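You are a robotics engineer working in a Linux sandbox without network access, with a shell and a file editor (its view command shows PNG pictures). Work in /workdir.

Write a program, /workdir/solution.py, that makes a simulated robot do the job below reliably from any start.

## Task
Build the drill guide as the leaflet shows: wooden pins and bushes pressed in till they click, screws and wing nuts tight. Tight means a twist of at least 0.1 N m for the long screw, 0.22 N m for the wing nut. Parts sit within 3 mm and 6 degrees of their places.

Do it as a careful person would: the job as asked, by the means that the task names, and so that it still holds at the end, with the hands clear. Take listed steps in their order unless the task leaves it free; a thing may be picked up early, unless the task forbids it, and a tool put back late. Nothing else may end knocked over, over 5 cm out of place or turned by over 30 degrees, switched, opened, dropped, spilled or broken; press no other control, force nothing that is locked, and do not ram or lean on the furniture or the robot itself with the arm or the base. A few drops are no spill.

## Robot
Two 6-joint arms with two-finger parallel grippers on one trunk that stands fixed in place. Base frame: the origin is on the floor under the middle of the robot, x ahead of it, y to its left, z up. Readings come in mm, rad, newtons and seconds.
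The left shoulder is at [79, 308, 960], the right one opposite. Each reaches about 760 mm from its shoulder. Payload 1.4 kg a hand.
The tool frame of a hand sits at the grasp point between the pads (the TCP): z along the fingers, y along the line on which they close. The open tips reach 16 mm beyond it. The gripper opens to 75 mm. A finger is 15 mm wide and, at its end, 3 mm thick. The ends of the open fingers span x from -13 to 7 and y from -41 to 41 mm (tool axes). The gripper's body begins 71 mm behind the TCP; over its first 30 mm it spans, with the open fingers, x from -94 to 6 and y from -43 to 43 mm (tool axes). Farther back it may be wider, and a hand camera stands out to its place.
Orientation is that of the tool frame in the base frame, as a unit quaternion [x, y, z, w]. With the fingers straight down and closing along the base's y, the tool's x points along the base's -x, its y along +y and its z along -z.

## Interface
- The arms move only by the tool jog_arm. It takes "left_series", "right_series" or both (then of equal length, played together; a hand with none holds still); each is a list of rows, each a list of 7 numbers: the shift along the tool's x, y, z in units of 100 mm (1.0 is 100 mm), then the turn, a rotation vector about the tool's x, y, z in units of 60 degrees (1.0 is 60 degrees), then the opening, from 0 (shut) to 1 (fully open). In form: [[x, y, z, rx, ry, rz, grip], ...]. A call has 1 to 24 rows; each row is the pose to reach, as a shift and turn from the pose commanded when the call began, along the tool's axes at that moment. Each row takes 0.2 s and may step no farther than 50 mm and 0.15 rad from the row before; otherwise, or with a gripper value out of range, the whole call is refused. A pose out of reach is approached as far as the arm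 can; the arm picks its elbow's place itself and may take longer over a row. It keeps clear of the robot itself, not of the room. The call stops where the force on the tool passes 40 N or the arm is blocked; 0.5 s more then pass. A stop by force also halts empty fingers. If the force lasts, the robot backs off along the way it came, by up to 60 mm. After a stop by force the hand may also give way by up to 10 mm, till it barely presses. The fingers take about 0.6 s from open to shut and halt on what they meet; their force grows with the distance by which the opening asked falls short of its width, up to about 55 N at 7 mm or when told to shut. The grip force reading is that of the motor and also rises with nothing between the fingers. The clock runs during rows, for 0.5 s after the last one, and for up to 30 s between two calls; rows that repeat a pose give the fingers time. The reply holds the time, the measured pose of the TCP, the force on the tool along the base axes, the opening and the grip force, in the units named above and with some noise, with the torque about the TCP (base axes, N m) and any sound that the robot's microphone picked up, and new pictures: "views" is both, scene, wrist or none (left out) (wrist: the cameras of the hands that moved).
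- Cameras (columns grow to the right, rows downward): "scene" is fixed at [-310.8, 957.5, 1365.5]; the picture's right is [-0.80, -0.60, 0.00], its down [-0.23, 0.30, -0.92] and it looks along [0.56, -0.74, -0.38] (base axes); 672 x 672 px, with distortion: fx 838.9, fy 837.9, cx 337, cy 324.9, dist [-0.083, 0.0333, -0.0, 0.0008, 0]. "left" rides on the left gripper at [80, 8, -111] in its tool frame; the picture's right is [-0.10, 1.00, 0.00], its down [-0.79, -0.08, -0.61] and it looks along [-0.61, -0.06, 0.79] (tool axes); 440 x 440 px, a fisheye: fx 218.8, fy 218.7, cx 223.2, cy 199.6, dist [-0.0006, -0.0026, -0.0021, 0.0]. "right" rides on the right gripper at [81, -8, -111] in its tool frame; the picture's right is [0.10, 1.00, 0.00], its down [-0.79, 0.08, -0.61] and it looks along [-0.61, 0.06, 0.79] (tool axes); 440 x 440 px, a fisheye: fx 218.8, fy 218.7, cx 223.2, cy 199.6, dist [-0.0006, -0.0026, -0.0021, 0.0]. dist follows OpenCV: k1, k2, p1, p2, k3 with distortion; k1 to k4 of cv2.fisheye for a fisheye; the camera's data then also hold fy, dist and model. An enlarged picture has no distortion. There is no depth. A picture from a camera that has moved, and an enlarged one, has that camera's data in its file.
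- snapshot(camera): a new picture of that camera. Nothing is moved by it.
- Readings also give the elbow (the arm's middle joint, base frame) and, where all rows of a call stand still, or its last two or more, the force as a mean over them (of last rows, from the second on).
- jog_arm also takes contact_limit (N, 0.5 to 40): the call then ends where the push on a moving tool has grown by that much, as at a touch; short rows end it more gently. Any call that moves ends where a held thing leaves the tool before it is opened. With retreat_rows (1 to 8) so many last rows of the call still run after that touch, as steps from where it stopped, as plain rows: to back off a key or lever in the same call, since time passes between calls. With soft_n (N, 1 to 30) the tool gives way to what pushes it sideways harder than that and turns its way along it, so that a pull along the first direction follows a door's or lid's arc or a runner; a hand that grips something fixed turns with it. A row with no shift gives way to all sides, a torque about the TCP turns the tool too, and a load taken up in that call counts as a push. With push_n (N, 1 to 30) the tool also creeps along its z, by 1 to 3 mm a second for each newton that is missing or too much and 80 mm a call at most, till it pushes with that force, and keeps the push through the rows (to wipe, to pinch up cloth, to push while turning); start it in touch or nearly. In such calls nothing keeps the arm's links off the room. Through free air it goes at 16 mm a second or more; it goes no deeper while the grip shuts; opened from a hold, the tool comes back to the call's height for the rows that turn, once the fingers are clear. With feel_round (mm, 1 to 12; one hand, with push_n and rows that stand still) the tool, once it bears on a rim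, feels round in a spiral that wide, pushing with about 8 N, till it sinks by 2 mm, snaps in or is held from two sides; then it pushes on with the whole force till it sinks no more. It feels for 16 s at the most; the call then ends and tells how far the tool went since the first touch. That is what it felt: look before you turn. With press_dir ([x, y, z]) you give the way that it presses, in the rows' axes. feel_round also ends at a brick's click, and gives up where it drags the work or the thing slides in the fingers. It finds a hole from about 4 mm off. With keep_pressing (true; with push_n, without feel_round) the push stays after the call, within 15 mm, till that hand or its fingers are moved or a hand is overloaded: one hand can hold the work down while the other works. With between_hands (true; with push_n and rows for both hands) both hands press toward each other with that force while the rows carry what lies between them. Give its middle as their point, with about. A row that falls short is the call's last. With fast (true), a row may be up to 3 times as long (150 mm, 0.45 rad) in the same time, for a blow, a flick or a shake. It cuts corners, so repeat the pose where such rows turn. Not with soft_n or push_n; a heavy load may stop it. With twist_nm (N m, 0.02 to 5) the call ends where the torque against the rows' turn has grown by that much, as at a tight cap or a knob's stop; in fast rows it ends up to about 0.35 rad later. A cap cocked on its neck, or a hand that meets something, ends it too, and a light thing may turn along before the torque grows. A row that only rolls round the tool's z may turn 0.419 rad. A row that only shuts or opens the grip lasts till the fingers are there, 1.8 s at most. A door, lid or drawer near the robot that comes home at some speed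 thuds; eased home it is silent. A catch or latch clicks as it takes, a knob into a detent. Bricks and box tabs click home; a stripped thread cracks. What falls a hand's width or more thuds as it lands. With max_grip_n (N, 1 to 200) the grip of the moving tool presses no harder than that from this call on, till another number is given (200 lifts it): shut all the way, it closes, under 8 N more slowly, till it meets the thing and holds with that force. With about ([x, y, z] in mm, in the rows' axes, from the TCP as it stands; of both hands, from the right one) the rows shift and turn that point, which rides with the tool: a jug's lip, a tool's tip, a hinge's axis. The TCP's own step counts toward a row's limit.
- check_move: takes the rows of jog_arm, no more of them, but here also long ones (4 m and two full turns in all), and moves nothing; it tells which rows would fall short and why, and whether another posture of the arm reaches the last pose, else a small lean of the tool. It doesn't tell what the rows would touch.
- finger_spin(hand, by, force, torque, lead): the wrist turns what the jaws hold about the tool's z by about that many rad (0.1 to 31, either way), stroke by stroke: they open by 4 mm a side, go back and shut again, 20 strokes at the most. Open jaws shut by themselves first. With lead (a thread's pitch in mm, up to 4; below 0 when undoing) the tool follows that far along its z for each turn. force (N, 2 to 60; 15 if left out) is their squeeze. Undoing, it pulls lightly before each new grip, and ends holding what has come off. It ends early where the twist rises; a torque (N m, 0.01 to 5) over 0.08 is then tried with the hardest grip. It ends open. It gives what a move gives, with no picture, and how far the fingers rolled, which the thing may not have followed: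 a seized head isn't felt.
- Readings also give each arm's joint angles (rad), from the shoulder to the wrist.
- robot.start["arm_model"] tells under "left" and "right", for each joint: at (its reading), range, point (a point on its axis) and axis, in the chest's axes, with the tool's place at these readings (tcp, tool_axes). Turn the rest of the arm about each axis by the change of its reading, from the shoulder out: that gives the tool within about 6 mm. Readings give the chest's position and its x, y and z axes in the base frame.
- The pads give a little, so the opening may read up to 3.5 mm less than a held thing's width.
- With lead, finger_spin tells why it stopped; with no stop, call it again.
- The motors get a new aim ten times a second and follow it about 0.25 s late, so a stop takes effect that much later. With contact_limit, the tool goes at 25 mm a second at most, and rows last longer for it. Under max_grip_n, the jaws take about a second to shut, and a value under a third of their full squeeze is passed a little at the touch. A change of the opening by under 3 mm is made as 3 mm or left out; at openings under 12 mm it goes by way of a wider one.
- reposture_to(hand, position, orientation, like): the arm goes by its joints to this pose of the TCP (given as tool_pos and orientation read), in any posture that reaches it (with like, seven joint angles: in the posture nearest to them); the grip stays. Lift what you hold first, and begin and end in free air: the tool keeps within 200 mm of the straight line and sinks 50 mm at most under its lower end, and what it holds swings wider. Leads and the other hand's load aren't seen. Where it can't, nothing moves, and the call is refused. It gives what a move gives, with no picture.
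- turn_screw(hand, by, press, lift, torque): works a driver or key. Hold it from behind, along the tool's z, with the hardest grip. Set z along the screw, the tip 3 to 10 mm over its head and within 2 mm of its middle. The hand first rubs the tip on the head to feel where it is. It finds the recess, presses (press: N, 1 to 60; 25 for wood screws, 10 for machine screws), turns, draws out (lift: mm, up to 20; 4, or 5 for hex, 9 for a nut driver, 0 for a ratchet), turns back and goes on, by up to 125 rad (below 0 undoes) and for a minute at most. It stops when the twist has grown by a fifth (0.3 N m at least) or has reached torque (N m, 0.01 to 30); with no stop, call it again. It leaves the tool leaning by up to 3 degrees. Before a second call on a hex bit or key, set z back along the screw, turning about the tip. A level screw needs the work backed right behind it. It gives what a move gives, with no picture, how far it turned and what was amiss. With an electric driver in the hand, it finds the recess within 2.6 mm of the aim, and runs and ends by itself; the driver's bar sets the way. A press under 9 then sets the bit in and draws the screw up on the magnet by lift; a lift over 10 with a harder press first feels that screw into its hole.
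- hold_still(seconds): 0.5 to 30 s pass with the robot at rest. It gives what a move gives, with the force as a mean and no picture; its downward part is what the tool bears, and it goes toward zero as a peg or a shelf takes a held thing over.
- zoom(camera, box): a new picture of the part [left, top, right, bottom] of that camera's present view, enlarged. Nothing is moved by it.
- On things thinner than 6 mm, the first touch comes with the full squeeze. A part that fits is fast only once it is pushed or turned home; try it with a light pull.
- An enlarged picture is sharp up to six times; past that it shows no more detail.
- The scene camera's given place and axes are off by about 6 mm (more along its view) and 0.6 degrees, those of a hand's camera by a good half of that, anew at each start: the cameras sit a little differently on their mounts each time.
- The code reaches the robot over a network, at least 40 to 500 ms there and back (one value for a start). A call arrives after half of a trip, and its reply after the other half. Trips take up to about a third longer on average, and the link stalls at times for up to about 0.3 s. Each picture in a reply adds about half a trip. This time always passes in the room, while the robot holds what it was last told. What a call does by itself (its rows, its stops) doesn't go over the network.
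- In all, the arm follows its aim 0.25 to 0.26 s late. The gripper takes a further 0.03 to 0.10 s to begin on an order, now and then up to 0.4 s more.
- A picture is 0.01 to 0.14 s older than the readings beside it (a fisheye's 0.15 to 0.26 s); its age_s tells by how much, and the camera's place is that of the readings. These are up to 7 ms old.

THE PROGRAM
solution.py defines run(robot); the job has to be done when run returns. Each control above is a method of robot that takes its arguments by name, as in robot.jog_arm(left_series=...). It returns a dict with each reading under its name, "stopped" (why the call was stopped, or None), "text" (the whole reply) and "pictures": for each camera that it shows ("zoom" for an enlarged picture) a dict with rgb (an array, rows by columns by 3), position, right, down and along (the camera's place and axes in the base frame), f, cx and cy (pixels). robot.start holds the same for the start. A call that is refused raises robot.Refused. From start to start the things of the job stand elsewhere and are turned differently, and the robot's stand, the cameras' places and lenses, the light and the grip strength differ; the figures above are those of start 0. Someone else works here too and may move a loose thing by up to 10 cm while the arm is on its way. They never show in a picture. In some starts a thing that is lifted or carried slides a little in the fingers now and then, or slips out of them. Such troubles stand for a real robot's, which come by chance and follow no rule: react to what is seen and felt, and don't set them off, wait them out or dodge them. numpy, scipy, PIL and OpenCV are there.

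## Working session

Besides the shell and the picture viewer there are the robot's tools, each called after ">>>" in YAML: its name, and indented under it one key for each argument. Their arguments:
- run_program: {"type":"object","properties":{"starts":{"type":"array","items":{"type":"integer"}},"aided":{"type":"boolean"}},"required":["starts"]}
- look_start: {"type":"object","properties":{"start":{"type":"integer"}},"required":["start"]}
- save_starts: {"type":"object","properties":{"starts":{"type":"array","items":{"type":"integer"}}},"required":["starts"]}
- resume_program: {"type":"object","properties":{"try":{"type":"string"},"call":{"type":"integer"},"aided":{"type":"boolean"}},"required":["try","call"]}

Start 0 reads:
time: 0.0
left_tool_pos: [291.2, 414.7, 963.2]
left_orientation: [-0.001, 1.0, 0.007, -0.001]
left_contact_force: [-0.1, 0.1, -0.5]
left_ft_torque: [-0.01, 0.02, -0.03]
left_gripper_width: 75.0
left_grasp_force: 0.1
left_joint angles: [-0.387, 0.098, 0.0, 1.789, 1.25, 1.585, -0.386]
left_elbow: [102.9, 317.1, 1222.9]
right_tool_pos: [283.8, -174.7, 1019.7]
right_orientation: [-0.001, 1.0, 0.003, -0.001]
right_contact_force: [0.4, -0.3, 0.5]
right_ft_torque: [0.01, -0.01, 0.01]
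right_gripper_width: 75.0
right_grasp_force: 0.0
right_joint angles: [0.435, 0.098, 0.0, 1.564, 1.478, 1.566, 0.433]
right_elbow: [102.0, -281.0, 1223.0]
chest position: [-0.0, -0.2, 960.0]
chest axes: [[1.0, 0.0, 0.0], [0.0, 1.0, 0.0], [0.0, 0.0, 1.0]]
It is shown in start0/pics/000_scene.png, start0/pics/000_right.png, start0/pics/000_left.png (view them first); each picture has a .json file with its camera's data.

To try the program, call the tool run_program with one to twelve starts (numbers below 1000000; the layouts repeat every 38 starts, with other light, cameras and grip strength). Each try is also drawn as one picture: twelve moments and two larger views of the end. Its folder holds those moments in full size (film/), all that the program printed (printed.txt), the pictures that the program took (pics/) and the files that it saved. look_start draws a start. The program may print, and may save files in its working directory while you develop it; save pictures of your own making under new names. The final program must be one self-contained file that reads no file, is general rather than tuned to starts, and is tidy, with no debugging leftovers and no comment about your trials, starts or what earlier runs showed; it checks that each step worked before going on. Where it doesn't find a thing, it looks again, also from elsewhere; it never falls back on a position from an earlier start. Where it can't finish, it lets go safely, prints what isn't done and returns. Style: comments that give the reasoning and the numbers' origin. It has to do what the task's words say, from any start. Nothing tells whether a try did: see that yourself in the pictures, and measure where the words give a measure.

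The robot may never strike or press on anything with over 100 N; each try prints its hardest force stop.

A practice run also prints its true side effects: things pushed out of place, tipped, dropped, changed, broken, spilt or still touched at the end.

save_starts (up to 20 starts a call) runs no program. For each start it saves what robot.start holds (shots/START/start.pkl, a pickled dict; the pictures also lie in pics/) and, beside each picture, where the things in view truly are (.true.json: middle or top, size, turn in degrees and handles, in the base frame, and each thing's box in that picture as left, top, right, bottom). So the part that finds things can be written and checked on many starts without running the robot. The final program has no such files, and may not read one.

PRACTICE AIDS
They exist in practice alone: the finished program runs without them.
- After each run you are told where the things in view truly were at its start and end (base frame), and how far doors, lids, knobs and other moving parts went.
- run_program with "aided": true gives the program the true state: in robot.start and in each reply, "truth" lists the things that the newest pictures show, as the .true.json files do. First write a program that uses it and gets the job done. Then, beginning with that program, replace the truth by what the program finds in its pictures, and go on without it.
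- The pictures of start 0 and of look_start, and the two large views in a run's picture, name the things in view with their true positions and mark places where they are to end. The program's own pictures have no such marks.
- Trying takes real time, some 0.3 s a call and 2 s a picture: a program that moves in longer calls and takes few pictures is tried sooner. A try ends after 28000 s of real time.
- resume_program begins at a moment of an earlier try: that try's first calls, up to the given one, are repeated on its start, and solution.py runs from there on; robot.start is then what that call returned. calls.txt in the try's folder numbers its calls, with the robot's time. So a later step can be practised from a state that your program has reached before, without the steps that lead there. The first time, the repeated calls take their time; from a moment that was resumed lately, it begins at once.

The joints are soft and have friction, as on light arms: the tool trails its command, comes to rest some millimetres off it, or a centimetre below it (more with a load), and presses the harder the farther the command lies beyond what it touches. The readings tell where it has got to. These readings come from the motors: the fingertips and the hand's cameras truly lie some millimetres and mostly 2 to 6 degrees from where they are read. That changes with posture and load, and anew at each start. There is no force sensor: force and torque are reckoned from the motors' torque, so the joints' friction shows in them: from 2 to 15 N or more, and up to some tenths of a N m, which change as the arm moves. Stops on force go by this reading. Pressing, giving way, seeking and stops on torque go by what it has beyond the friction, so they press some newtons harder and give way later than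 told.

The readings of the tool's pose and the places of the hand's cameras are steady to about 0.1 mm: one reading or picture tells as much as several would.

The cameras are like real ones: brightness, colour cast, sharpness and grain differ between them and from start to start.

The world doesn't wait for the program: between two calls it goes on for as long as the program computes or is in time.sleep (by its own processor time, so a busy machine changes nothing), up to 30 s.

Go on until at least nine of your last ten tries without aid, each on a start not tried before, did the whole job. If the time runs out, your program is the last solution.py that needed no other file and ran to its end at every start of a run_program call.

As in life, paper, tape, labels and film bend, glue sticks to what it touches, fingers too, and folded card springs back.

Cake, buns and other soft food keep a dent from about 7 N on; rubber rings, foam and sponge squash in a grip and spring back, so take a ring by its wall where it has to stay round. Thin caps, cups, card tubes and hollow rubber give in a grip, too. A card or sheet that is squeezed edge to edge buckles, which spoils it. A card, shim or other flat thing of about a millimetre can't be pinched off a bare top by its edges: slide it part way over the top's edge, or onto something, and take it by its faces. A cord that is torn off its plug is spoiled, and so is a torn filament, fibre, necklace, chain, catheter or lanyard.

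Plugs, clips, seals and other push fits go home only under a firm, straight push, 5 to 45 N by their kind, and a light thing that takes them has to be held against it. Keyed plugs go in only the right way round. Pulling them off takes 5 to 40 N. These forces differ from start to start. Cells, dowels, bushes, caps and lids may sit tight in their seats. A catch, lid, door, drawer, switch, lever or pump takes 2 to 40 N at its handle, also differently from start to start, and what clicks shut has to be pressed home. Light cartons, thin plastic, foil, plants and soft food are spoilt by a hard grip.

```bash
cd /workdir; ls -laR . | head -50; for f in start0/pics/*.json; do echo $f; cat $f; echo; done; nproc; free -g; python3 -V
```

```text
.:
total 16
drwxr-xr-x  4 agent agent 4096 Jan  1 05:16 .
drwxr-xr-x 22 root  root  4096 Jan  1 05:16 ..
drwxr-xr-x  2 agent agent 4096 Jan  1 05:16 pics
drwxr-xr-x  3 agent agent 4096 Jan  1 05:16 start0

./pics:
total 8
drwxr-xr-x 2 agent agent 4096 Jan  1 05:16 .
drwxr-xr-x 4 agent agent 4096 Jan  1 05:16 ..

./start0:
total 12
drwxr-xr-x 3 agent agent 4096 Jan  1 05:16 .
drwxr-xr-x 4 agent agent 4096 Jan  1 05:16 ..
drwxr-xr-x 2 agent agent 4096 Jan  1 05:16 pics

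./start0/pics:
total 1132
drwxr-xr-x 2 agent agent   4096 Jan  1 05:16 .
drwxr-xr-x 3 agent agent   4096 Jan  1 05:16 ..
-rw-r--r-- 1 agent agent    271 Jan  1  1970 000_left.json
-rw-r--r-- 1 agent agent 312461 Jan  1  1970 000_left.png
-rw-r--r-- 1 agent agent    270 Jan  1  1970 000_right.json
-rw-r--r-- 1 agent agent 270313 Jan  1  1970 000_right.png
-rw-r--r-- 1 agent agent    273 Jan  1  1970 000_scene.json
-rw-r--r-- 1 agent agent 550274 Jan  1  1970 000_scene.png
start0/pics/000_left.json
{"position": [210.6, 420.3, 1073.9], "right": [0.0966, 0.9952, 0.013], "down": [0.7883, -0.0844, 0.6095], "along": [0.6077, -0.0485, -0.7927], "f": 218.8, "cx": 223.2, "cy": 199.6, "fy": 218.7, "dist": [-0.0006, -0.0026, -0.0021, 0.0], "model": "fisheye", "age_s": 0.188}
start0/pics/000_right.json
{"position": [203.7, -183.4, 1131.2], "right": [-0.0992, 0.995, 0.0056], "down": [0.7876, 0.0751, 0.6116], "along": [0.6081, 0.065, -0.7912], "f": 218.8, "cx": 223.2, "cy": 199.6, "fy": 218.7, "dist": [-0.0006, -0.0026, -0.0021, 0.0], "model": "fisheye", "age_s": 0.199}
start0/pics/000_scene.json
{"position": [-310.8, 957.5, 1365.5], "right": [-0.7987, -0.6018, 0.0], "down": [-0.2292, 0.3041, -0.9246], "along": [0.5564, -0.7385, -0.3808], "f": 838.9, "cx": 337.0, "cy": 324.9, "fy": 837.9, "dist": [-0.083, 0.0333, -0.0, 0.0008, 0], "model": "radial", "age_s": 0.083}
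2
               total        used        free      shared  buff/cache   available
Mem:               3           0           3           0           0           3
Swap:              0           0           0
Python 3.13.15
```

View /workdir/start0/pics/000_scene.png

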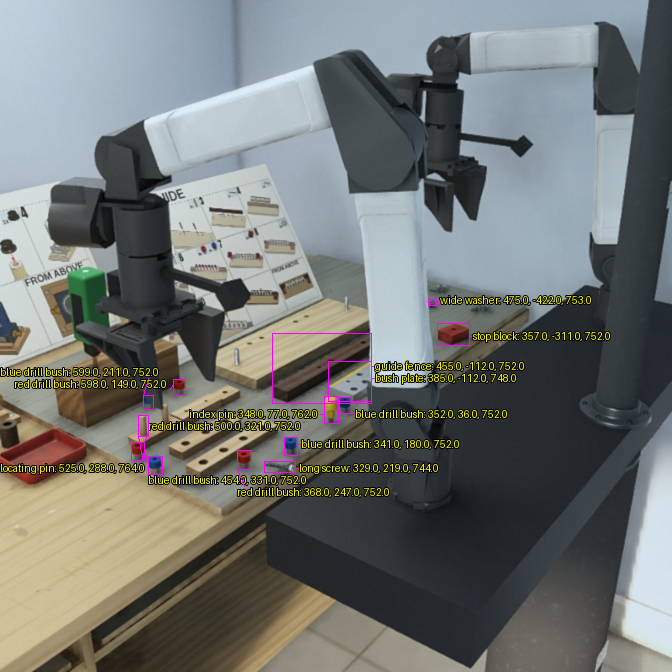

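View /workdir/start0/pics/000_right.png

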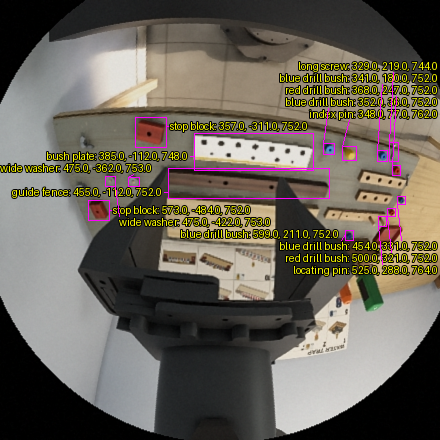

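View /workdir/start0/pics/000_left.png

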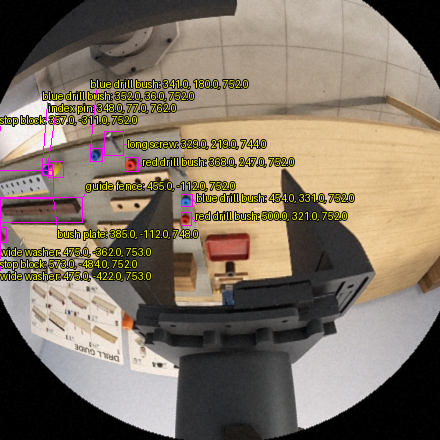

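>>> save_starts:
  starts: [0,1,2,3,4,5,6,7,8,9,10,11,12,13,14,15,16,17,18,19]

```text
shots/0: start.pkl, pics/000_scene.true.json, pics/000_right.true.json, pics/000_left.true.json
shots/1: start.pkl, pics/000_scene.true.json, pics/000_right.true.json, pics/000_left.true.json
shots/2: start.pkl, pics/000_scene.true.json, pics/000_right.true.json, pics/000_left.true.json
shots/3: start.pkl, pics/000_scene.true.json, pics/000_right.true.json, pics/000_left.true.json
shots/4: start.pkl, pics/000_scene.true.json, pics/000_right.true.json, pics/000_left.true.json
shots/5: start.pkl, pics/000_scene.true.json, pics/000_right.true.json, pics/000_left.true.json
shots/6: start.pkl, pics/000_scene.true.json, pics/000_right.true.json, pics/000_left.true.json
shots/7: start.pkl, pics/000_scene.true.json, pics/000_right.true.json, pics/000_left.true.json
shots/8: start.pkl, pics/000_scene.true.json, pics/000_right.true.json, pics/000_left.true.json
shots/9: start.pkl, pics/000_scene.true.json, pics/000_right.true.json, pics/000_left.true.json
shots/10: start.pkl, pics/000_scene.true.json, pics/000_right.true.json, pics/000_left.true.json
shots/11: start.pkl, pics/000_scene.true.json, pics/000_right.true.json, pics/000_left.true.json
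shots/12: start.pkl, pics/000_scene.true.json, pics/000_right.true.json, pics/000_left.true.json
shots/13: start.pkl, pics/000_scene.true.json, pics/000_right.true.json, pics/000_left.true.json
shots/14: start.pkl, pics/000_scene.true.json, pics/000_right.true.json, pics/000_left.true.json
shots/15: start.pkl, pics/000_scene.true.json, pics/000_right.true.json, pics/000_left.true.json
shots/16: start.pkl, pics/000_scene.true.json, pics/000_right.true.json, pics/000_left.true.json
shots/17: start.pkl, pics/000_scene.true.json, pics/000_right.true.json, pics/000_left.true.json
shots/18: start.pkl, pics/000_scene.true.json, pics/000_right.true.json, pics/000_left.true.json
shots/19: start.pkl, pics/000_scene.true.json, pics/000_right.true.json, pics/000_left.true.json
```

>>> look_start:
  start: 1

```text
time: 0.0
left_tool_pos: [303.4, 388.1, 963.3]
left_orientation: [-0.002, 1.0, 0.006, -0.003]
left_contact_force: [-0.1, 0.6, 0.1]
left_ft_torque: [-0.02, 0.01, 0.01]
left_gripper_width: 74.9
left_grasp_force: 0.1
left_joint angles: [-0.291, 0.112, 0.0, 1.773, 1.257, 1.585, -0.288]
left_elbow: [107.0, 313.9, 1222.1]
right_tool_pos: [302.5, -254.0, 964.8]
right_orientation: [0.0, 1.0, 0.002, 0.003]
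right_contact_force: [-0.5, -0.2, -0.6]
right_ft_torque: [0.03, 0.0, -0.01]
right_gripper_width: 74.9
right_grasp_force: 0.1
right_joint angles: [0.157, 0.065, 0.0, 1.817, 1.255, 1.567, 0.157]
right_elbow: [97.1, -294.1, 1222.9]
chest position: [-0.1, 0.1, 960.2]
chest axes: [[1.0, 0.0004, 0.0], [-0.0004, 1.0, 0.0], [0.0, 0.0, 1.0]]
pictures: runs/002_start1/pics/000_scene.png, runs/002_start1/pics/000_right.png, runs/002_start1/pics/000_left.png
```

```bash
cd /workdir; cat shots/0/pics/000_scene.true.json; echo; cat shots/0/pics/000_right.true.json; echo; cat shots/0/pics/000_left.true.json; python3 -c "
import pickle
s=pickle.load(open('shots/0/start.pkl','rb'))
for k,v in s.items():
    if k=='pictures':
        for c,p in v.items(): print(c,{a:(b if a!='rgb' else b.shape) for a,b in p.items()})
    else: print(k,':',v)
"; pip list 2>/dev/null
```

```text
{"time_s": 0.0, "things": [{"name": "guide fence", "centre": [455.0, -112.0, 752.0], "size": [360.0, 30.0, 20.0], "yaw": -90.0, "tilt": 0, "foot_top_z": [742.0, 762.0], "box": [272, 333, 371, 403]}, {"name": "bush plate", "centre": [385.0, -112.0, 748.0], "size": [228.0, 50.0, 12.0], "yaw": -90.0, "tilt": 0, "foot_top_z": [742.0, 754.0], "box": [328, 361, 371, 401]}, {"name": "stop block", "centre": [357.0, -311.0, 752.0], "size": [36.0, 49.0, 20.0], "yaw": -12.0, "tilt": 0, "foot_top_z": [742.0, 762.0], "box": [437, 323, 469, 345]}, {"name": "wide washer", "centre": [475.0, -362.0, 753.0], "size": [24.0, 24.0, 2.0], "yaw": -90.0, "tilt": 0, "foot_top_z": [752.0, 754.0]}, {"name": "stop block", "centre": [573.0, -484.0, 752.0], "size": [36.0, 49.0, 20.0], "yaw": -83.0, "tilt": 0, "foot_top_z": [742.0, 762.0]}, {"name": "wide washer", "centre": [475.0, -422.0, 753.0], "size": [24.0, 24.0, 2.0], "yaw": -90.0, "tilt":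 0, "foot_top_z": [752.0, 754.0], "box": [428, 299, 436, 305]}, {"name": "index pin", "centre": [348.0, 77.0, 762.0], "size": [20.0, 20.0, 41.0], "yaw": 179.0, "tilt": 0, "foot_top_z": [742.0, 783.0], "box": [324, 396, 338, 423]}, {"name": "blue drill bush", "centre": [454.0, 331.0, 752.0], "size": [18.0, 18.0, 21.0], "yaw": -91.0, "tilt": 0, "foot_top_z": [742.0, 763.0], "box": [148, 456, 162, 474]}, {"name": "red drill bush", "centre": [500.0, 321.0, 752.0], "size": [18.0, 18.0, 21.0], "yaw": 64.0, "tilt": 0, "foot_top_z": [742.0, 763.0], "box": [131, 442, 144, 460]}, {"name": "blue drill bush", "centre": [352.0, 36.0, 752.0], "size": [18.0, 18.0, 21.0], "yaw": -68.0, "tilt": 0, "foot_top_z": [742.0, 763.0], "box": [339, 397, 351, 413]}, {"name": "red drill bush", "centre": [598.0, 149.0, 752.0], "size": [18.0, 18.0, 21.0], "yaw": 95.0, "tilt": 0, "foot_top_z": [742.0, 763.0], "box": [173, 379, 185, 395]}, {"name": "blue drill bush", "centre": [599.0, 211.0, 752.0], "size": [18.0, 18.0, 21.0], "yaw": -165.0, "tilt": 0, "foot_top_z": [742.0, 763.0], "box": [143, 395, 153, 409]}, {"name": "red drill bush", "centre": [368.0, 247.0, 752.0], "size": [18.0, 18.0, 21.0], "yaw": -107.0, "tilt": 0, "foot_top_z": [742.0, 763.0], "box": [237, 450, 251, 469]}, {"name": "blue drill bush", "centre": [341.0, 180.0, 752.0], "size": [18.0, 18.0, 21.0], "yaw": -114.0, "tilt": 0, "foot_top_z": [742.0, 763.0], "box": [284, 437, 297, 455]}, {"name": "locating pin", "centre": [525.0, 288.0, 764.0], "size": [10.0, 10.0, 44.0], "yaw": -90.0, "tilt": 0, "foot_top_z": [742.0, 786.0], "box": [138, 415, 148, 436]}, {"name": "long screw", "centre": [329.0, 219.0, 744.0], "size": [11.0, 11.0, 42.0], "yaw": 108.0, "tilt": 90, "foot_top_z": [737.0, 751.0], "box": [264, 461, 295, 472]}]}
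{"time_s": 0.0, "things": [{"name": "guide fence", "centre": [455.0, -112.0, 752.0], "size": [360.0, 30.0, 20.0], "yaw": -90.0, "tilt": 0, "foot_top_z": [742.0, 762.0], "box": [168, 168, 329, 198]}, {"name": "bush plate", "centre": [385.0, -112.0, 748.0], "size": [228.0, 50.0, 12.0], "yaw": -90.0, "tilt": 0, "foot_top_z": [742.0, 754.0], "box": [194, 133, 313, 170]}, {"name": "stop block", "centre": [357.0, -311.0, 752.0], "size": [36.0, 49.0, 20.0], "yaw": -12.0, "tilt": 0, "foot_top_z": [742.0, 762.0], "box": [135, 117, 166, 147]}, {"name": "wide washer", "centre": [475.0, -362.0, 753.0], "size": [24.0, 24.0, 2.0], "yaw": -90.0, "tilt": 0, "foot_top_z": [752.0, 754.0], "box": [128, 177, 139, 186]}, {"name": "stop block", "centre": [573.0, -484.0, 752.0], "size": [36.0, 49.0, 20.0], "yaw": -83.0, "tilt": 0, "foot_top_z": [742.0, 762.0], "box": [88, 200, 109, 220]}, {"name": "wide washer", "centre": [475.0, -422.0, 753.0], "size": [24.0, 24.0, 2.0], "yaw": -90.0, "tilt": 0, "foot_top_z": [752.0, 754.0], "box": [105, 176, 115, 186]}, {"name": "index pin", "centre": [348.0, 77.0, 762.0], "size": [20.0, 20.0, 41.0], "yaw": 179.0, "tilt": 0, "foot_top_z": [742.0, 783.0], "box": [342, 146, 356, 160]}, {"name": "blue drill bush", "centre": [454.0, 331.0, 752.0], "size": [18.0, 18.0, 21.0], "yaw": -91.0, "tilt": 0, "foot_top_z": [742.0, 763.0], "box": [397, 196, 405, 204]}, {"name": "red drill bush", "centre": [500.0, 321.0, 752.0], "size": [18.0, 18.0, 21.0], "yaw": 64.0, "tilt": 0, "foot_top_z": [742.0, 763.0], "box": [387, 208, 395, 216]}, {"name": "blue drill bush", "centre": [352.0, 36.0, 752.0], "size": [18.0, 18.0, 21.0], "yaw": -68.0, "tilt": 0, "foot_top_z": [742.0, 763.0], "box": [323, 143, 334, 154]}, {"name": "red drill bush", "centre": [598.0, 149.0, 752.0], "size":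 [18.0, 18.0, 21.0], "yaw": 95.0, "tilt": 0, "foot_top_z": [742.0, 763.0]}, {"name": "blue drill bush", "centre": [599.0, 211.0, 752.0], "size": [18.0, 18.0, 21.0], "yaw": -165.0, "tilt": 0, "foot_top_z": [742.0, 763.0], "box": [345, 230, 353, 240]}, {"name": "red drill bush", "centre": [368.0, 247.0, 752.0], "size": [18.0, 18.0, 21.0], "yaw": -107.0, "tilt": 0, "foot_top_z": [742.0, 763.0], "box": [392, 165, 400, 175]}, {"name": "blue drill bush", "centre": [341.0, 180.0, 752.0], "size": [18.0, 18.0, 21.0], "yaw": -114.0, "tilt": 0, "foot_top_z": [742.0, 763.0], "box": [377, 150, 387, 161]}, {"name": "locating pin", "centre": [525.0, 288.0, 764.0], "size": [10.0, 10.0, 44.0], "yaw": -90.0, "tilt": 0, "foot_top_z": [742.0, 786.0], "box": [378, 216, 386, 226]}, {"name": "long screw", "centre": [329.0, 219.0, 744.0], "size": [11.0, 11.0, 42.0], "yaw": 108.0, "tilt": 90, "foot_top_z": [737.0, 751.0], "box": [389, 142, 398, 161]}]}
{"time_s": 0.0, "things": [{"name": "guide fence", "centre": [455.0, -112.0, 752.0], "size": [360.0, 30.0, 20.0], "yaw": -90.0, "tilt": 0, "foot_top_z": [742.0, 762.0], "box": [0, 197, 82, 222]}, {"name": "bush plate", "centre": [385.0, -112.0, 748.0], "size": [228.0, 50.0, 12.0], "yaw": -90.0, "tilt": 0, "foot_top_z": [742.0, 754.0], "box": [-3, 170, 53, 198]}, {"name": "stop block", "centre": [357.0, -311.0, 752.0], "size": [36.0, 49.0, 20.0], "yaw": -12.0, "tilt": 0, "foot_top_z": [742.0, 762.0], "box": [-20, 176, -5, 193]}, {"name": "wide washer", "centre": [475.0, -362.0, 753.0], "size": [24.0, 24.0, 2.0], "yaw": -90.0, "tilt": 0, "foot_top_z": [752.0, 754.0], "box": [-4, 213, 1, 218]}, {"name": "stop block", "centre": [573.0, -484.0, 752.0], "size": [36.0, 49.0, 20.0], "yaw": -83.0, "tilt": 0, "foot_top_z": [742.0, 762.0], "box": [-7, 227, 6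, 242]}, {"name": "wide washer", "centre": [475.0, -422.0, 753.0], "size": [24.0, 24.0, 2.0], "yaw": -90.0, "tilt": 0, "foot_top_z": [752.0, 754.0], "box": [-10, 213, -6, 219]}, {"name": "index pin", "centre": [348.0, 77.0, 762.0], "size": [20.0, 20.0, 41.0], "yaw": 179.0, "tilt": 0, "foot_top_z": [742.0, 783.0], "box": [48, 161, 63, 177]}, {"name": "blue drill bush", "centre": [454.0, 331.0, 752.0], "size": [18.0, 18.0, 21.0], "yaw": -91.0, "tilt": 0, "foot_top_z": [742.0, 763.0], "box": [181, 194, 192, 206]}, {"name": "red drill bush", "centre": [500.0, 321.0, 752.0], "size": [18.0, 18.0, 21.0], "yaw": 64.0, "tilt": 0, "foot_top_z": [742.0, 763.0], "box": [181, 212, 191, 225]}, {"name": "blue drill bush", "centre": [352.0, 36.0, 752.0], "size": [18.0, 18.0, 21.0], "yaw": -68.0, "tilt": 0, "foot_top_z": [742.0, 763.0], "box": [42, 164, 52, 175]}, {"name": "red drill bush", "centre": [598.0, 149.0, 752.0], "size": [18.0, 18.0, 21.0], "yaw": 95.0, "tilt": 0, "foot_top_z": [742.0, 763.0]}, {"name": "blue drill bush", "centre": [599.0, 211.0, 752.0], "size": [18.0, 18.0, 21.0], "yaw": -165.0, "tilt": 0, "foot_top_z": [742.0, 763.0]}, {"name": "red drill bush", "centre": [368.0, 247.0, 752.0], "size": [18.0, 18.0, 21.0], "yaw": -107.0, "tilt": 0, "foot_top_z": [742.0, 763.0], "box": [125, 157, 138, 171]}, {"name": "blue drill bush", "centre": [341.0, 180.0, 752.0], "size": [18.0, 18.0, 21.0], "yaw": -114.0, "tilt": 0, "foot_top_z": [742.0, 763.0], "box": [90, 148, 102, 161]}, {"name": "locating pin", "centre": [525.0, 288.0, 764.0], "size": [10.0, 10.0, 44.0], "yaw": -90.0, "tilt": 0, "foot_top_z": [742.0, 786.0]}, {"name": "long screw", "centre": [329.0, 219.0, 744.0], "size": [11.0, 11.0, 42.0], "yaw": 108.0, "tilt": 90, "foot_top_z": [737.0, 751.0], "box": [104, 131, 123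, 155]}]}stopped : None
text : time: 0.0
left_tool_pos: [291.2, 414.7, 963.2]
left_orientation: [-0.001, 1.0, 0.007, -0.001]
left_contact_force: [-0.1, 0.1, -0.5]
left_ft_torque: [-0.01, 0.02, -0.03]
left_gripper_width: 75.0
left_grasp_force: 0.1
left_joint angles: [-0.387, 0.098, 0.0, 1.789, 1.25, 1.585, -0.386]
left_elbow: [102.9, 317.1, 1222.9]
right_tool_pos: [283.8, -174.7, 1019.7]
right_orientation: [-0.001, 1.0, 0.003, -0.001]
right_contact_force: [0.4, -0.3, 0.5]
right_ft_torque: [0.01, -0.01, 0.01]
right_gripper_width: 75.0
right_grasp_force: 0.0
right_joint angles: [0.435, 0.098, 0.0, 1.564, 1.478, 1.566, 0.433]
right_elbow: [102.0, -281.0, 1223.0]
chest position: [-0.0, -0.2, 960.0]
chest axes: [[1.0, 0.0, 0.0], [0.0, 1.0, 0.0], [0.0, 0.0, 1.0]]
time : 0.0
left_tool_pos : [291.2, 414.7, 963.2]
left_orientation : [-0.001, 1.0, 0.007, -0.001]
left_contact_force : [-0.1, 0.1, -0.5]
left_ft_torque : [-0.01, 0.02, -0.03]
left_gripper_width : 75.0
left_grasp_force : 0.1
left_joint angles : [-0.387, 0.098, 0.0, 1.789, 1.25, 1.585, -0.386]
left_elbow : [102.9, 317.1, 1222.9]
right_tool_pos : [283.8, -174.7, 1019.7]
right_orientation : [-0.001, 1.0, 0.003, -0.001]
right_contact_force : [0.4, -0.3, 0.5]
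right_ft_torque : [0.01, -0.01, 0.01]
right_gripper_width : 75.0
right_grasp_force : 0.0
right_joint angles : [0.435, 0.098, 0.0, 1.564, 1.478, 1.566, 0.433]
right_elbow : [102.0, -281.0, 1223.0]
chest position : [-0.0, -0.2, 960.0]
chest axes : [[1.0, 0.0, 0.0], [0.0, 1.0, 0.0], [0.0, 0.0, 1.0]]
scene {'position': array([-310.8,  957.5, 1365.5]), 'right': array([-0.7987, -0.6018,  0.    ]), 'down': array([-0.2292,  0.3041, -0.9246]), 'along': array([ 0.5564, -0.7385, -0.3808]), 'f': 838.9, 'cx': 337.0, 'cy': 324.9, 'fy': 837.9, 'dist': array([-0.083 ,  0.0333, -0.    ,  0.0008,  0.    ]), 'model': 'radial', 'age_s': 0.083, 'rgb': (672, 672, 3)}
right {'position': array([ 203.7, -183.4, 1131.2]), 'right': array([-0.0992,  0.995 ,  0.0056]), 'down': array([0.7876, 0.0751, 0.6116]), 'along': array([ 0.6081,  0.065 , -0.7912]), 'f': 218.8, 'cx': 223.2, 'cy': 199.6, 'fy': 218.7, 'dist': array([-0.0006, -0.0026, -0.0021,  0.    ]), 'model': 'fisheye', 'age_s': 0.199, 'rgb': (440, 440, 3)}
left {'position': array([ 210.6,  420.3, 1073.9]), 'right': array([0.0966, 0.9952, 0.013 ]), 'down': array([ 0.7883, -0.0844,  0.6095]), 'along': array([ 0.6077, -0.0485, -0.7927]), 'f': 218.8, 'cx': 223.2, 'cy': 199.6, 'fy': 218.7, 'dist': array([-0.0006, -0.0026, -0.0021,  0.    ]), 'model': 'fisheye', 'age_s': 0.188, 'rgb': (440, 440, 3)}
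arm_model : {'left': {'at': [-0.38729, 0.09844, 0.00017, 1.78966, 1.24983, 1.58389, -0.38537], 'range': [[-2.58309, 3.01942], [-1.53589, 2.05949], [0.0, 0.0], [0.03491, 3.05433], [-1.53589, 1.53589], [0.03491, 3.10669], [-2.05949, 2.05949]], 'point': [[60.0, 300.0, -40.9], [78.5, 307.5, 0.0], [78.5, 307.5, 0.0], [102.6, 317.3, 262.7], [335.4, 412.3, 243.3], [372.3, 427.3, 169.4], [335.6, 412.9, 134.0]], 'axis': [[0.0, 0.0, -1.0], [-0.3776, 0.926, 0.0], [0.0, 0.0, 0.0], [-0.3776, 0.926, 0.0], [-0.3776, 0.926, 0.0], [0.926, 0.3776, 0.0037], [0.0015, -0.0135, 0.9999]], 'slides': [False, False, False, False, False, False, False], 'tcp': [291.4, 414.6, 3.1], 'tool_axes': [[-1.0, -0.0018, 0.0015], [-0.0018, 0.9999, 0.0136], [-0.0015, 0.0135, -0.9999]]}, 'right': {'at': [0.43494, 0.09791, 0.0, 1.56399, 1.47812, 1.56521, 0.43267], 'range': [[-2.58309, 3.01942], [-1.53589, 2.05949], [0.0, 0.0], [0.03491, 3.05433], [-1.53589, 1.53589], [0.03491, 3.10669], [-2.05949, 2.05949]], 'point': [[60.0, -300.0, -40.9], [78.1, -291.6, 0.0], [78.1, -291.6, 0.0], [101.5, -280.7, 262.7], [327.8, -175.6, 300.2], [363.7, -158.9, 226.2], [327.8, -175.4, 190.9]], 'axis': [[0.0, 0.0, 1.0], [-0.4213, 0.9069, 0.0], [0.0, 0.0, 0.0], [-0.4213, 0.9069, 0.0], [-0.4213, 0.9069, 0.0], [-0.9069, -0.4213, -0.0015], [-0.001, 0.0057, -1.0]], 'slides': [False, False, False, False, False, False, False], 'tcp': [283.7, -174.7, 59.9], 'tool_axes': [[-1.0, -0.0022, 0.0009], [-0.0022, 1.0, 0.0057], [-0.001, 0.0057, -1.0]]}}
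```

View /workdir/runs/002_start1/pics/000_scene.png

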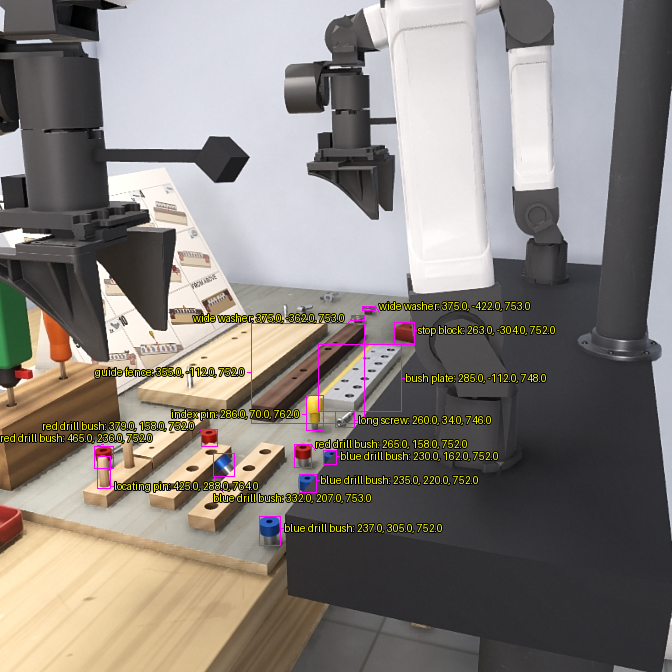

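View /workdir/runs/002_start1/pics/000_right.png

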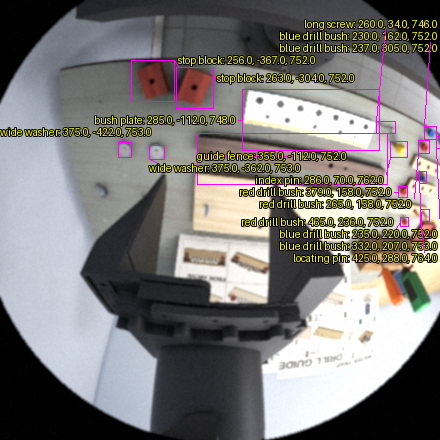

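```bash
cd /workdir; cat > solution.py <<'EOF'
import numpy as np, sys, os
from scipy.spatial.transform import Rotation as Rot
from PIL import Image

def run(robot):
    print(os.getcwd(), sys.version, os.listdir('.'))
    print([a for a in dir(robot) if not a.startswith('_')])
    def save(r, cam, name):
        Image.fromarray(r['pictures'][cam]['rgb']).save(name+'.png')
    r = robot.zoom(camera='scene', box=[100,150,340,390]); print(r['text']); print({k:v for k,v in r['pictures']['zoom'].items() if k!='rgb'})
    DOWN = Rot.from_quat([0,1,0,0])
    def pose(hand, p, pitch, yaw=0):
        R = Rot.from_euler('z', yaw, degrees=True)*Rot.from_euler('y', -pitch, degrees=True)*DOWN
        try:
            r = robot.reposture_to(hand=hand, position=list(p), orientation=list(R.as_quat()))
            print(r['text'])
        except robot.Refused as e:
            print('refused', e)
    pose('right', [520,-100,1000], 60)
    r = robot.snapshot(camera='right'); print(r['text'])
    r = robot.zoom(camera='right', box=[110,20,330,240]); print(r['text']); print({k:v for k,v in r['pictures']['zoom'].items() if k!='rgb'})
    pose('left', [520,250,1000], 60)
    r = robot.snapshot(camera='left'); print(r['text'])
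    r = robot.snapshot(camera='scene'); print(r['text'])
EOF
```

```text
(no output)
```

>>> run_program:
  starts: [0]
  aided: true

```text
start 0: the program ran to its end; ended at 4 s after 7 calls; force stops 0; side effects: none; picture: runs/003_start0/film.png
truly, at the start (base frame, mm): guide fence middle [455.0, -112.0, 752.0], turned -90.0 degrees; bush plate middle [385.0, -112.0, 748.0], turned -90.0 degrees; stop block middle [357.0, -311.0, 752.0], turned -12.0 degrees; wide washer middle [475.0, -362.0, 753.0], turned -90.0 degrees; stop block middle [573.0, -484.0, 752.0], turned -83.0 degrees; wide washer middle [475.0, -422.0, 753.0], turned -90.0 degrees; index pin middle [348.0, 77.0, 762.0], turned 179.0 degrees; blue drill bush middle [454.0, 331.0, 752.0], turned -91.0 degrees; red drill bush middle [500.0, 321.0, 752.0], turned 64.0 degrees; blue drill bush middle [352.0, 36.0, 752.0], turned -68.0 degrees; red drill bush middle [598.0, 149.0, 752.0], turned 95.0 degrees; blue drill bush middle [599.0, 211.0, 752.0], turned -165.0 degrees; red drill bush middle [368.0, 247.0, 752.0], turned -107.0 degrees; blue drill bush middle [341.0, 180.0, 752.0], turned -114.0 degrees; locating pin middle [525.0, 288.0, 764.0], turned -90.0 degrees; long screw middle [329.0, 219.0, 744.0], turned 108.0 degrees
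truly, at the end (base frame, mm): guide fence middle [455.0, -112.0, 752.0], turned -90.0 degrees; bush plate middle [385.0, -112.0, 748.0], turned -90.0 degrees; stop block middle [357.0, -311.0, 752.0], turned -12.0 degrees; stop block middle [573.0, -484.0, 752.0], turned -83.0 degrees; index pin middle [348.0, 77.0, 762.0], turned 179.0 degrees; blue drill bush middle [454.0, 331.0, 752.0], turned -91.0 degrees; red drill bush middle [500.0, 321.0, 752.0], turned 64.0 degrees; blue drill bush middle [352.0, 36.0, 752.0], turned -68.0 degrees; red drill bush middle [598.0, 149.0, 752.0], turned 95.0 degrees; blue drill bush middle [599.0, 211.0, 752.0], turned -165.0 degrees; red drill bush middle [368.0, 247.0, 752.0], turned -107.0 degrees; blue drill bush middle [341.0, 180.0, 752.0], turned -114.0 degrees; locating pin middle [525.0, 288.0, 764.0], turned -90.0 degrees; long screw middle [329.0, 219.0, 744.0], turned 108.0 degrees; wing nut middle [506.0, -514.0, 750.0], turned 48.0 degrees; locating pin middle [525.0, 246.0, 764.0], turned -90.0 degrees
/workdir/runs/003_start0 3.13.15 (main, Aug  5 2026, 12:25:43) [GCC 15.3.0] ['.link', 'solution.py', 'printed.txt', 'pics']
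['Refused', 'start']
2.77 times; it has an f, cx and cy of its own
{'position': array([-310.8,  957.5, 1365.5]), 'right': array([-0.7987, -0.6018,  0.    ]), 'down': array([-0.2292,  0.3041, -0.9246]), 'along': array([ 0.5564, -0.7385, -0.3808]), 'f': 2323.9, 'cx': 663.7, 'cy': 490.0, 'age_s': 0.08}
time: 1.6
left_tool_pos: [291.3, 414.7, 963.2]
left_orientation: [-0.001, 1.0, 0.007, -0.001]
left_contact_force: [0.8, 0.6, 0.2]
left_ft_torque: [0.03, 0.0, 0.02]
left_gripper_width: 75.0
left_grasp_force: 0.1
left_joint angles: [-0.387, 0.098, 0.0, 1.789, 1.25, 1.585, -0.386]
left_elbow: [102.9, 317.1, 1222.9]
right_tool_pos: [520.3, -101.3, 1004.9]
right_orientation: [0.002, 0.866, 0.003, 0.5]
right_contact_force: [1.9, 0.8, 1.8]
right_ft_torque: [0.01, 0.16, 0.11]
right_gripper_width: 75.0
right_grasp_force: 0.2
right_joint angles: [0.529, 0.241, 0.0, 1.768, 0.15, 2.019, 0.291]
right_elbow: [131.0, -258.1, 1216.0]
chest position: [-0.0, -0.2, 960.0]
chest axes: [[1.0, 0.0, 0.0], [0.0, 1.0, 0.0], [0.0, 0.0, 1.0]]
taken
1.33 times; it has an f, cx and cy of its own
{'position': array([ 384. , -108.6,  990. ]), 'right': array([-0.0482,  0.9958, -0.077 ]), 'down': array([-0.1371,  0.0697,  0.9881]), 'along': array([0.9894, 0.0582, 0.1332]), 'f': 290.2, 'cx': 228.2, 'cy': 371.1, 'age_s': 0.21}
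time: 3.4
left_tool_pos: [520.3, 251.4, 998.8]
left_orientation: [0.002, 0.868, 0.0, 0.497]
left_contact_force: [7.8, -0.6, 2.3]
left_ft_torque: [0.09, 0.09, -0.06]
left_gripper_width: 75.0
left_grasp_force: 0.1
left_joint angles: [0.143, 0.058, 0.0, 2.014, 0.033, 1.693, 0.068]
left_elbow: [94.9, 295.1, 1224.2]
right_tool_pos: [519.9, -100.3, 1003.1]
right_orientation: [0.002, 0.866, 0.003, 0.5]
right_contact_force: [-4.7, -4.3, -1.1]
right_ft_torque: [0.02, 0.01, 0.1]
right_gripper_width: 75.0
right_grasp_force: 0.1
right_joint angles: [0.532, 0.243, 0.0, 1.772, 0.147, 2.023, 0.291]
right_elbow: [131.9, -258.2, 1215.9]
chest position: [-0.0, -0.2, 960.0]
chest axes: [[1.0, 0.0, 0.0], [0.0, 1.0, 0.0], [0.0, 0.0, 1.0]]
taken
taken
```

```bash
cd /workdir/runs/003_start0; ls -R . ; cat calls.txt; ls -la .link
```

```text
.:
calls.txt
film
film.png
pics
printed.txt
solution.py

./film:
00_0s.png
01_0s.png
02_0s.png
03_4s.png
04_4s.png
05_4s.png
06_4s.png
07_4s.png
08_4s.png
09_4s.png
10_4s.png
11_4s.png

./pics:
000_left.json
000_left.png
000_right.json
000_right.png
000_scene.json
000_scene.png
001_zoom.json
001_zoom.png
003_right.json
003_right.png
004_zoom.json
004_zoom.png
006_left.json
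006_left.png
007_scene.json
007_scene.png
1 0.1 s zoom
2 1.6 s reposture_to
3 1.8 s snapshot
4 2.0 s zoom
5 3.4 s reposture_to
6 3.6 s snapshot
7 3.9 s snapshotls: cannot access '.link': No such file or directory
```

View /workdir/runs/003_start0/film.png

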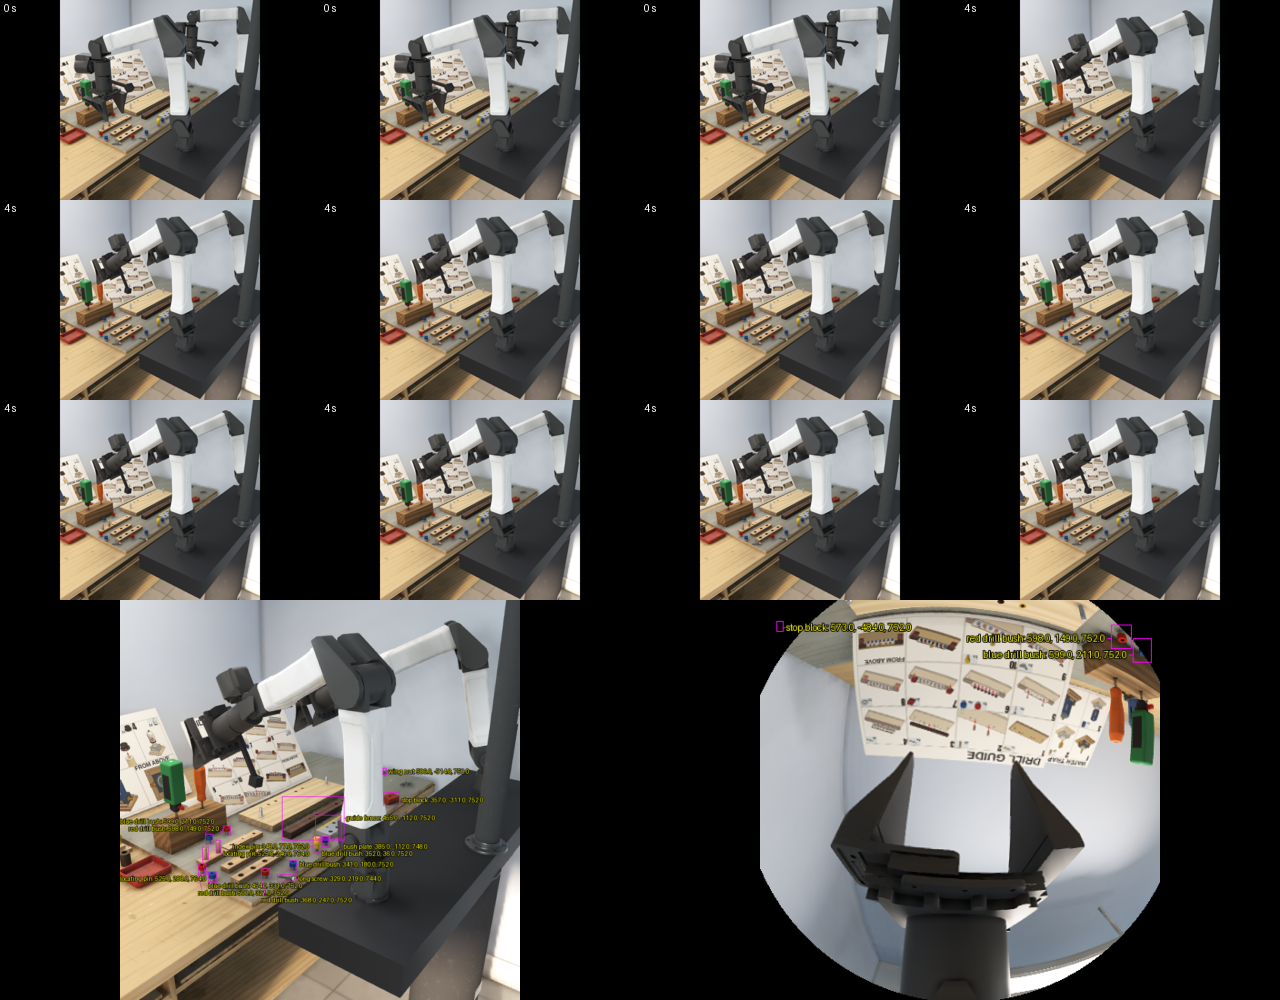

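```bash
cd /workdir; cat > solution.py <<'EOF'
import numpy as np, sys, os
from scipy.spatial.transform import Rotation as Rot
from PIL import Image

def run(robot):
    print(os.listdir('/workdir'))
    DOWN = Rot.from_quat([0,1,0,0])
    def pose(hand, p, pitch, yaw=0):
        R = Rot.from_euler('z', yaw, degrees=True)*Rot.from_euler('y', -pitch, degrees=True)*DOWN
        try:
            r = robot.reposture_to(hand=hand, position=list(p), orientation=list(R.as_quat()))
        except robot.Refused as e:
            print('refused', e)
    def z(cam, box, name):
        r = robot.zoom(camera=cam, box=box)
        print(name, r['text'], r['pictures']['zoom']['rgb'].shape)
        Image.fromarray(r['pictures']['zoom']['rgb'][::-1,::-1].copy()).save(name+'.png')
    pose('right', [520,-100,1000], 60)
    r = robot.snapshot(camera='right')
    for i,y in enumerate([105,60,15]):
        for j,x in enumerate([260,205,150,95]):
            z('right',[x,y,x+75,y+75],f'leaf_{i}{j}')
EOF
```

```text
(no output)
```

>>> run_program:
  starts: [0]

```text
start 0: the program ran to its end; ended at 6 s after 14 calls; force stops 0; side effects: none; picture: runs/004_start0/film.png
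truly, at the start (base frame, mm): guide fence middle [455.0, -112.0, 752.0], turned -90.0 degrees; bush plate middle [385.0, -112.0, 748.0], turned -90.0 degrees; stop block middle [357.0, -311.0, 752.0], turned -12.0 degrees; wide washer middle [475.0, -362.0, 753.0], turned -90.0 degrees; stop block middle [573.0, -484.0, 752.0], turned -83.0 degrees; wide washer middle [475.0, -422.0, 753.0], turned -90.0 degrees; index pin middle [348.0, 77.0, 762.0], turned 179.0 degrees; blue drill bush middle [454.0, 331.0, 752.0], turned -91.0 degrees; red drill bush middle [500.0, 321.0, 752.0], turned 64.0 degrees; blue drill bush middle [352.0, 36.0, 752.0], turned -68.0 degrees; red drill bush middle [598.0, 149.0, 752.0], turned 95.0 degrees; blue drill bush middle [599.0, 211.0, 752.0], turned -165.0 degrees; red drill bush middle [368.0, 247.0, 752.0], turned -107.0 degrees; blue drill bush middle [341.0, 180.0, 752.0], turned -114.0 degrees; locating pin middle [525.0, 288.0, 764.0], turned -90.0 degrees; long screw middle [329.0, 219.0, 744.0], turned 108.0 degrees
truly, at the end (base frame, mm): guide fence middle [455.0, -112.0, 752.0], turned -90.0 degrees; bush plate middle [385.0, -112.0, 748.0], turned -90.0 degrees; stop block middle [357.0, -311.0, 752.0], turned -12.0 degrees; wide washer middle [475.0, -362.0, 753.0], turned -90.0 degrees; stop block middle [573.0, -484.0, 752.0], turned -83.0 degrees; wide washer middle [475.0, -422.0, 753.0], turned -90.0 degrees; index pin middle [348.0, 77.0, 762.0], turned 179.0 degrees; blue drill bush middle [454.0, 331.0, 752.0], turned -91.0 degrees; red drill bush middle [500.0, 321.0, 752.0], turned 64.0 degrees; blue drill bush middle [352.0, 36.0, 752.0], turned -68.0 degrees; red drill bush middle [598.0,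 149.0, 752.0], turned 95.0 degrees; blue drill bush middle [599.0, 211.0, 752.0], turned -165.0 degrees; red drill bush middle [368.0, 247.0, 752.0], turned -107.0 degrees; blue drill bush middle [341.0, 180.0, 752.0], turned -114.0 degrees; locating pin middle [525.0, 288.0, 764.0], turned -90.0 degrees; long screw middle [329.0, 219.0, 744.0], turned 108.0 degrees
['shots', 'solution.py', 'pics', 'start0', 'runs']
leaf_00 4.62 times; it has an f, cx and cy of its own (440, 440, 3)
leaf_01 5.24 times; it has an f, cx and cy of its own (440, 440, 3)
leaf_02 5.13 times; it has an f, cx and cy of its own (440, 440, 3)
leaf_03 4.28 times; it has an f, cx and cy of its own (440, 440, 3)
leaf_10 3.81 times; it has an f, cx and cy of its own (440, 440, 3)
leaf_11 4.38 times; it has an f, cx and cy of its own (440, 440, 3)
leaf_12 4.23 times; it has an f, cx and cy of its own (440, 440, 3)
leaf_13 3.59 times; it has an f, cx and cy of its own (440, 440, 3)
leaf_20 2.66 times; it has an f, cx and cy of its own (440, 440, 3)
leaf_21 3.24 times; it has an f, cx and cy of its own (440, 440, 3)
leaf_22 3.09 times; it has an f, cx and cy of its own (440, 440, 3)
leaf_23 2.45 times; it has an f, cx and cy of its own (440, 440, 3)
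```

```bash
cd /workdir; cat > montage.py <<'EOF'
import sys
from PIL import Image, ImageDraw
def montage(files, cols, out, size=None, label=True):
    ims=[Image.open(f).convert('RGB') for f in files]
    if size: ims=[i.resize((size,int(size*i.height/i.width)),Image.LANCZOS) for i in ims]
    w=max(i.width for i in ims); h=max(i.height for i in ims)
    M=Image.new('RGB',(w*cols,h*((len(ims)+cols-1)//cols)))
    for k,i in enumerate(ims):
        M.paste(i,((k%cols)*w,(k//cols)*h))
        if label:
            d=ImageDraw.Draw(M); t='/'.join(files[k].split('/')[-3:])[-40:]
            d.rectangle([(k%cols)*w,(k//cols)*h,(k%cols)*w+6*len(t),(k//cols)*h+11],fill=(0,0,0)); d.text(((k%cols)*w+2,(k//cols)*h),t,fill=(255,255,0))
    M.save(out)
if __name__=='__main__':
    out=sys.argv[1]; cols=int(sys.argv[2]); size=int(sys.argv[3])
    montage(sys.argv[4:],cols,out,size or None)
EOF
python3 montage.py pics/leaf.png 4 0 runs/004_start0/leaf_*.png
```

```text
(no output)
```

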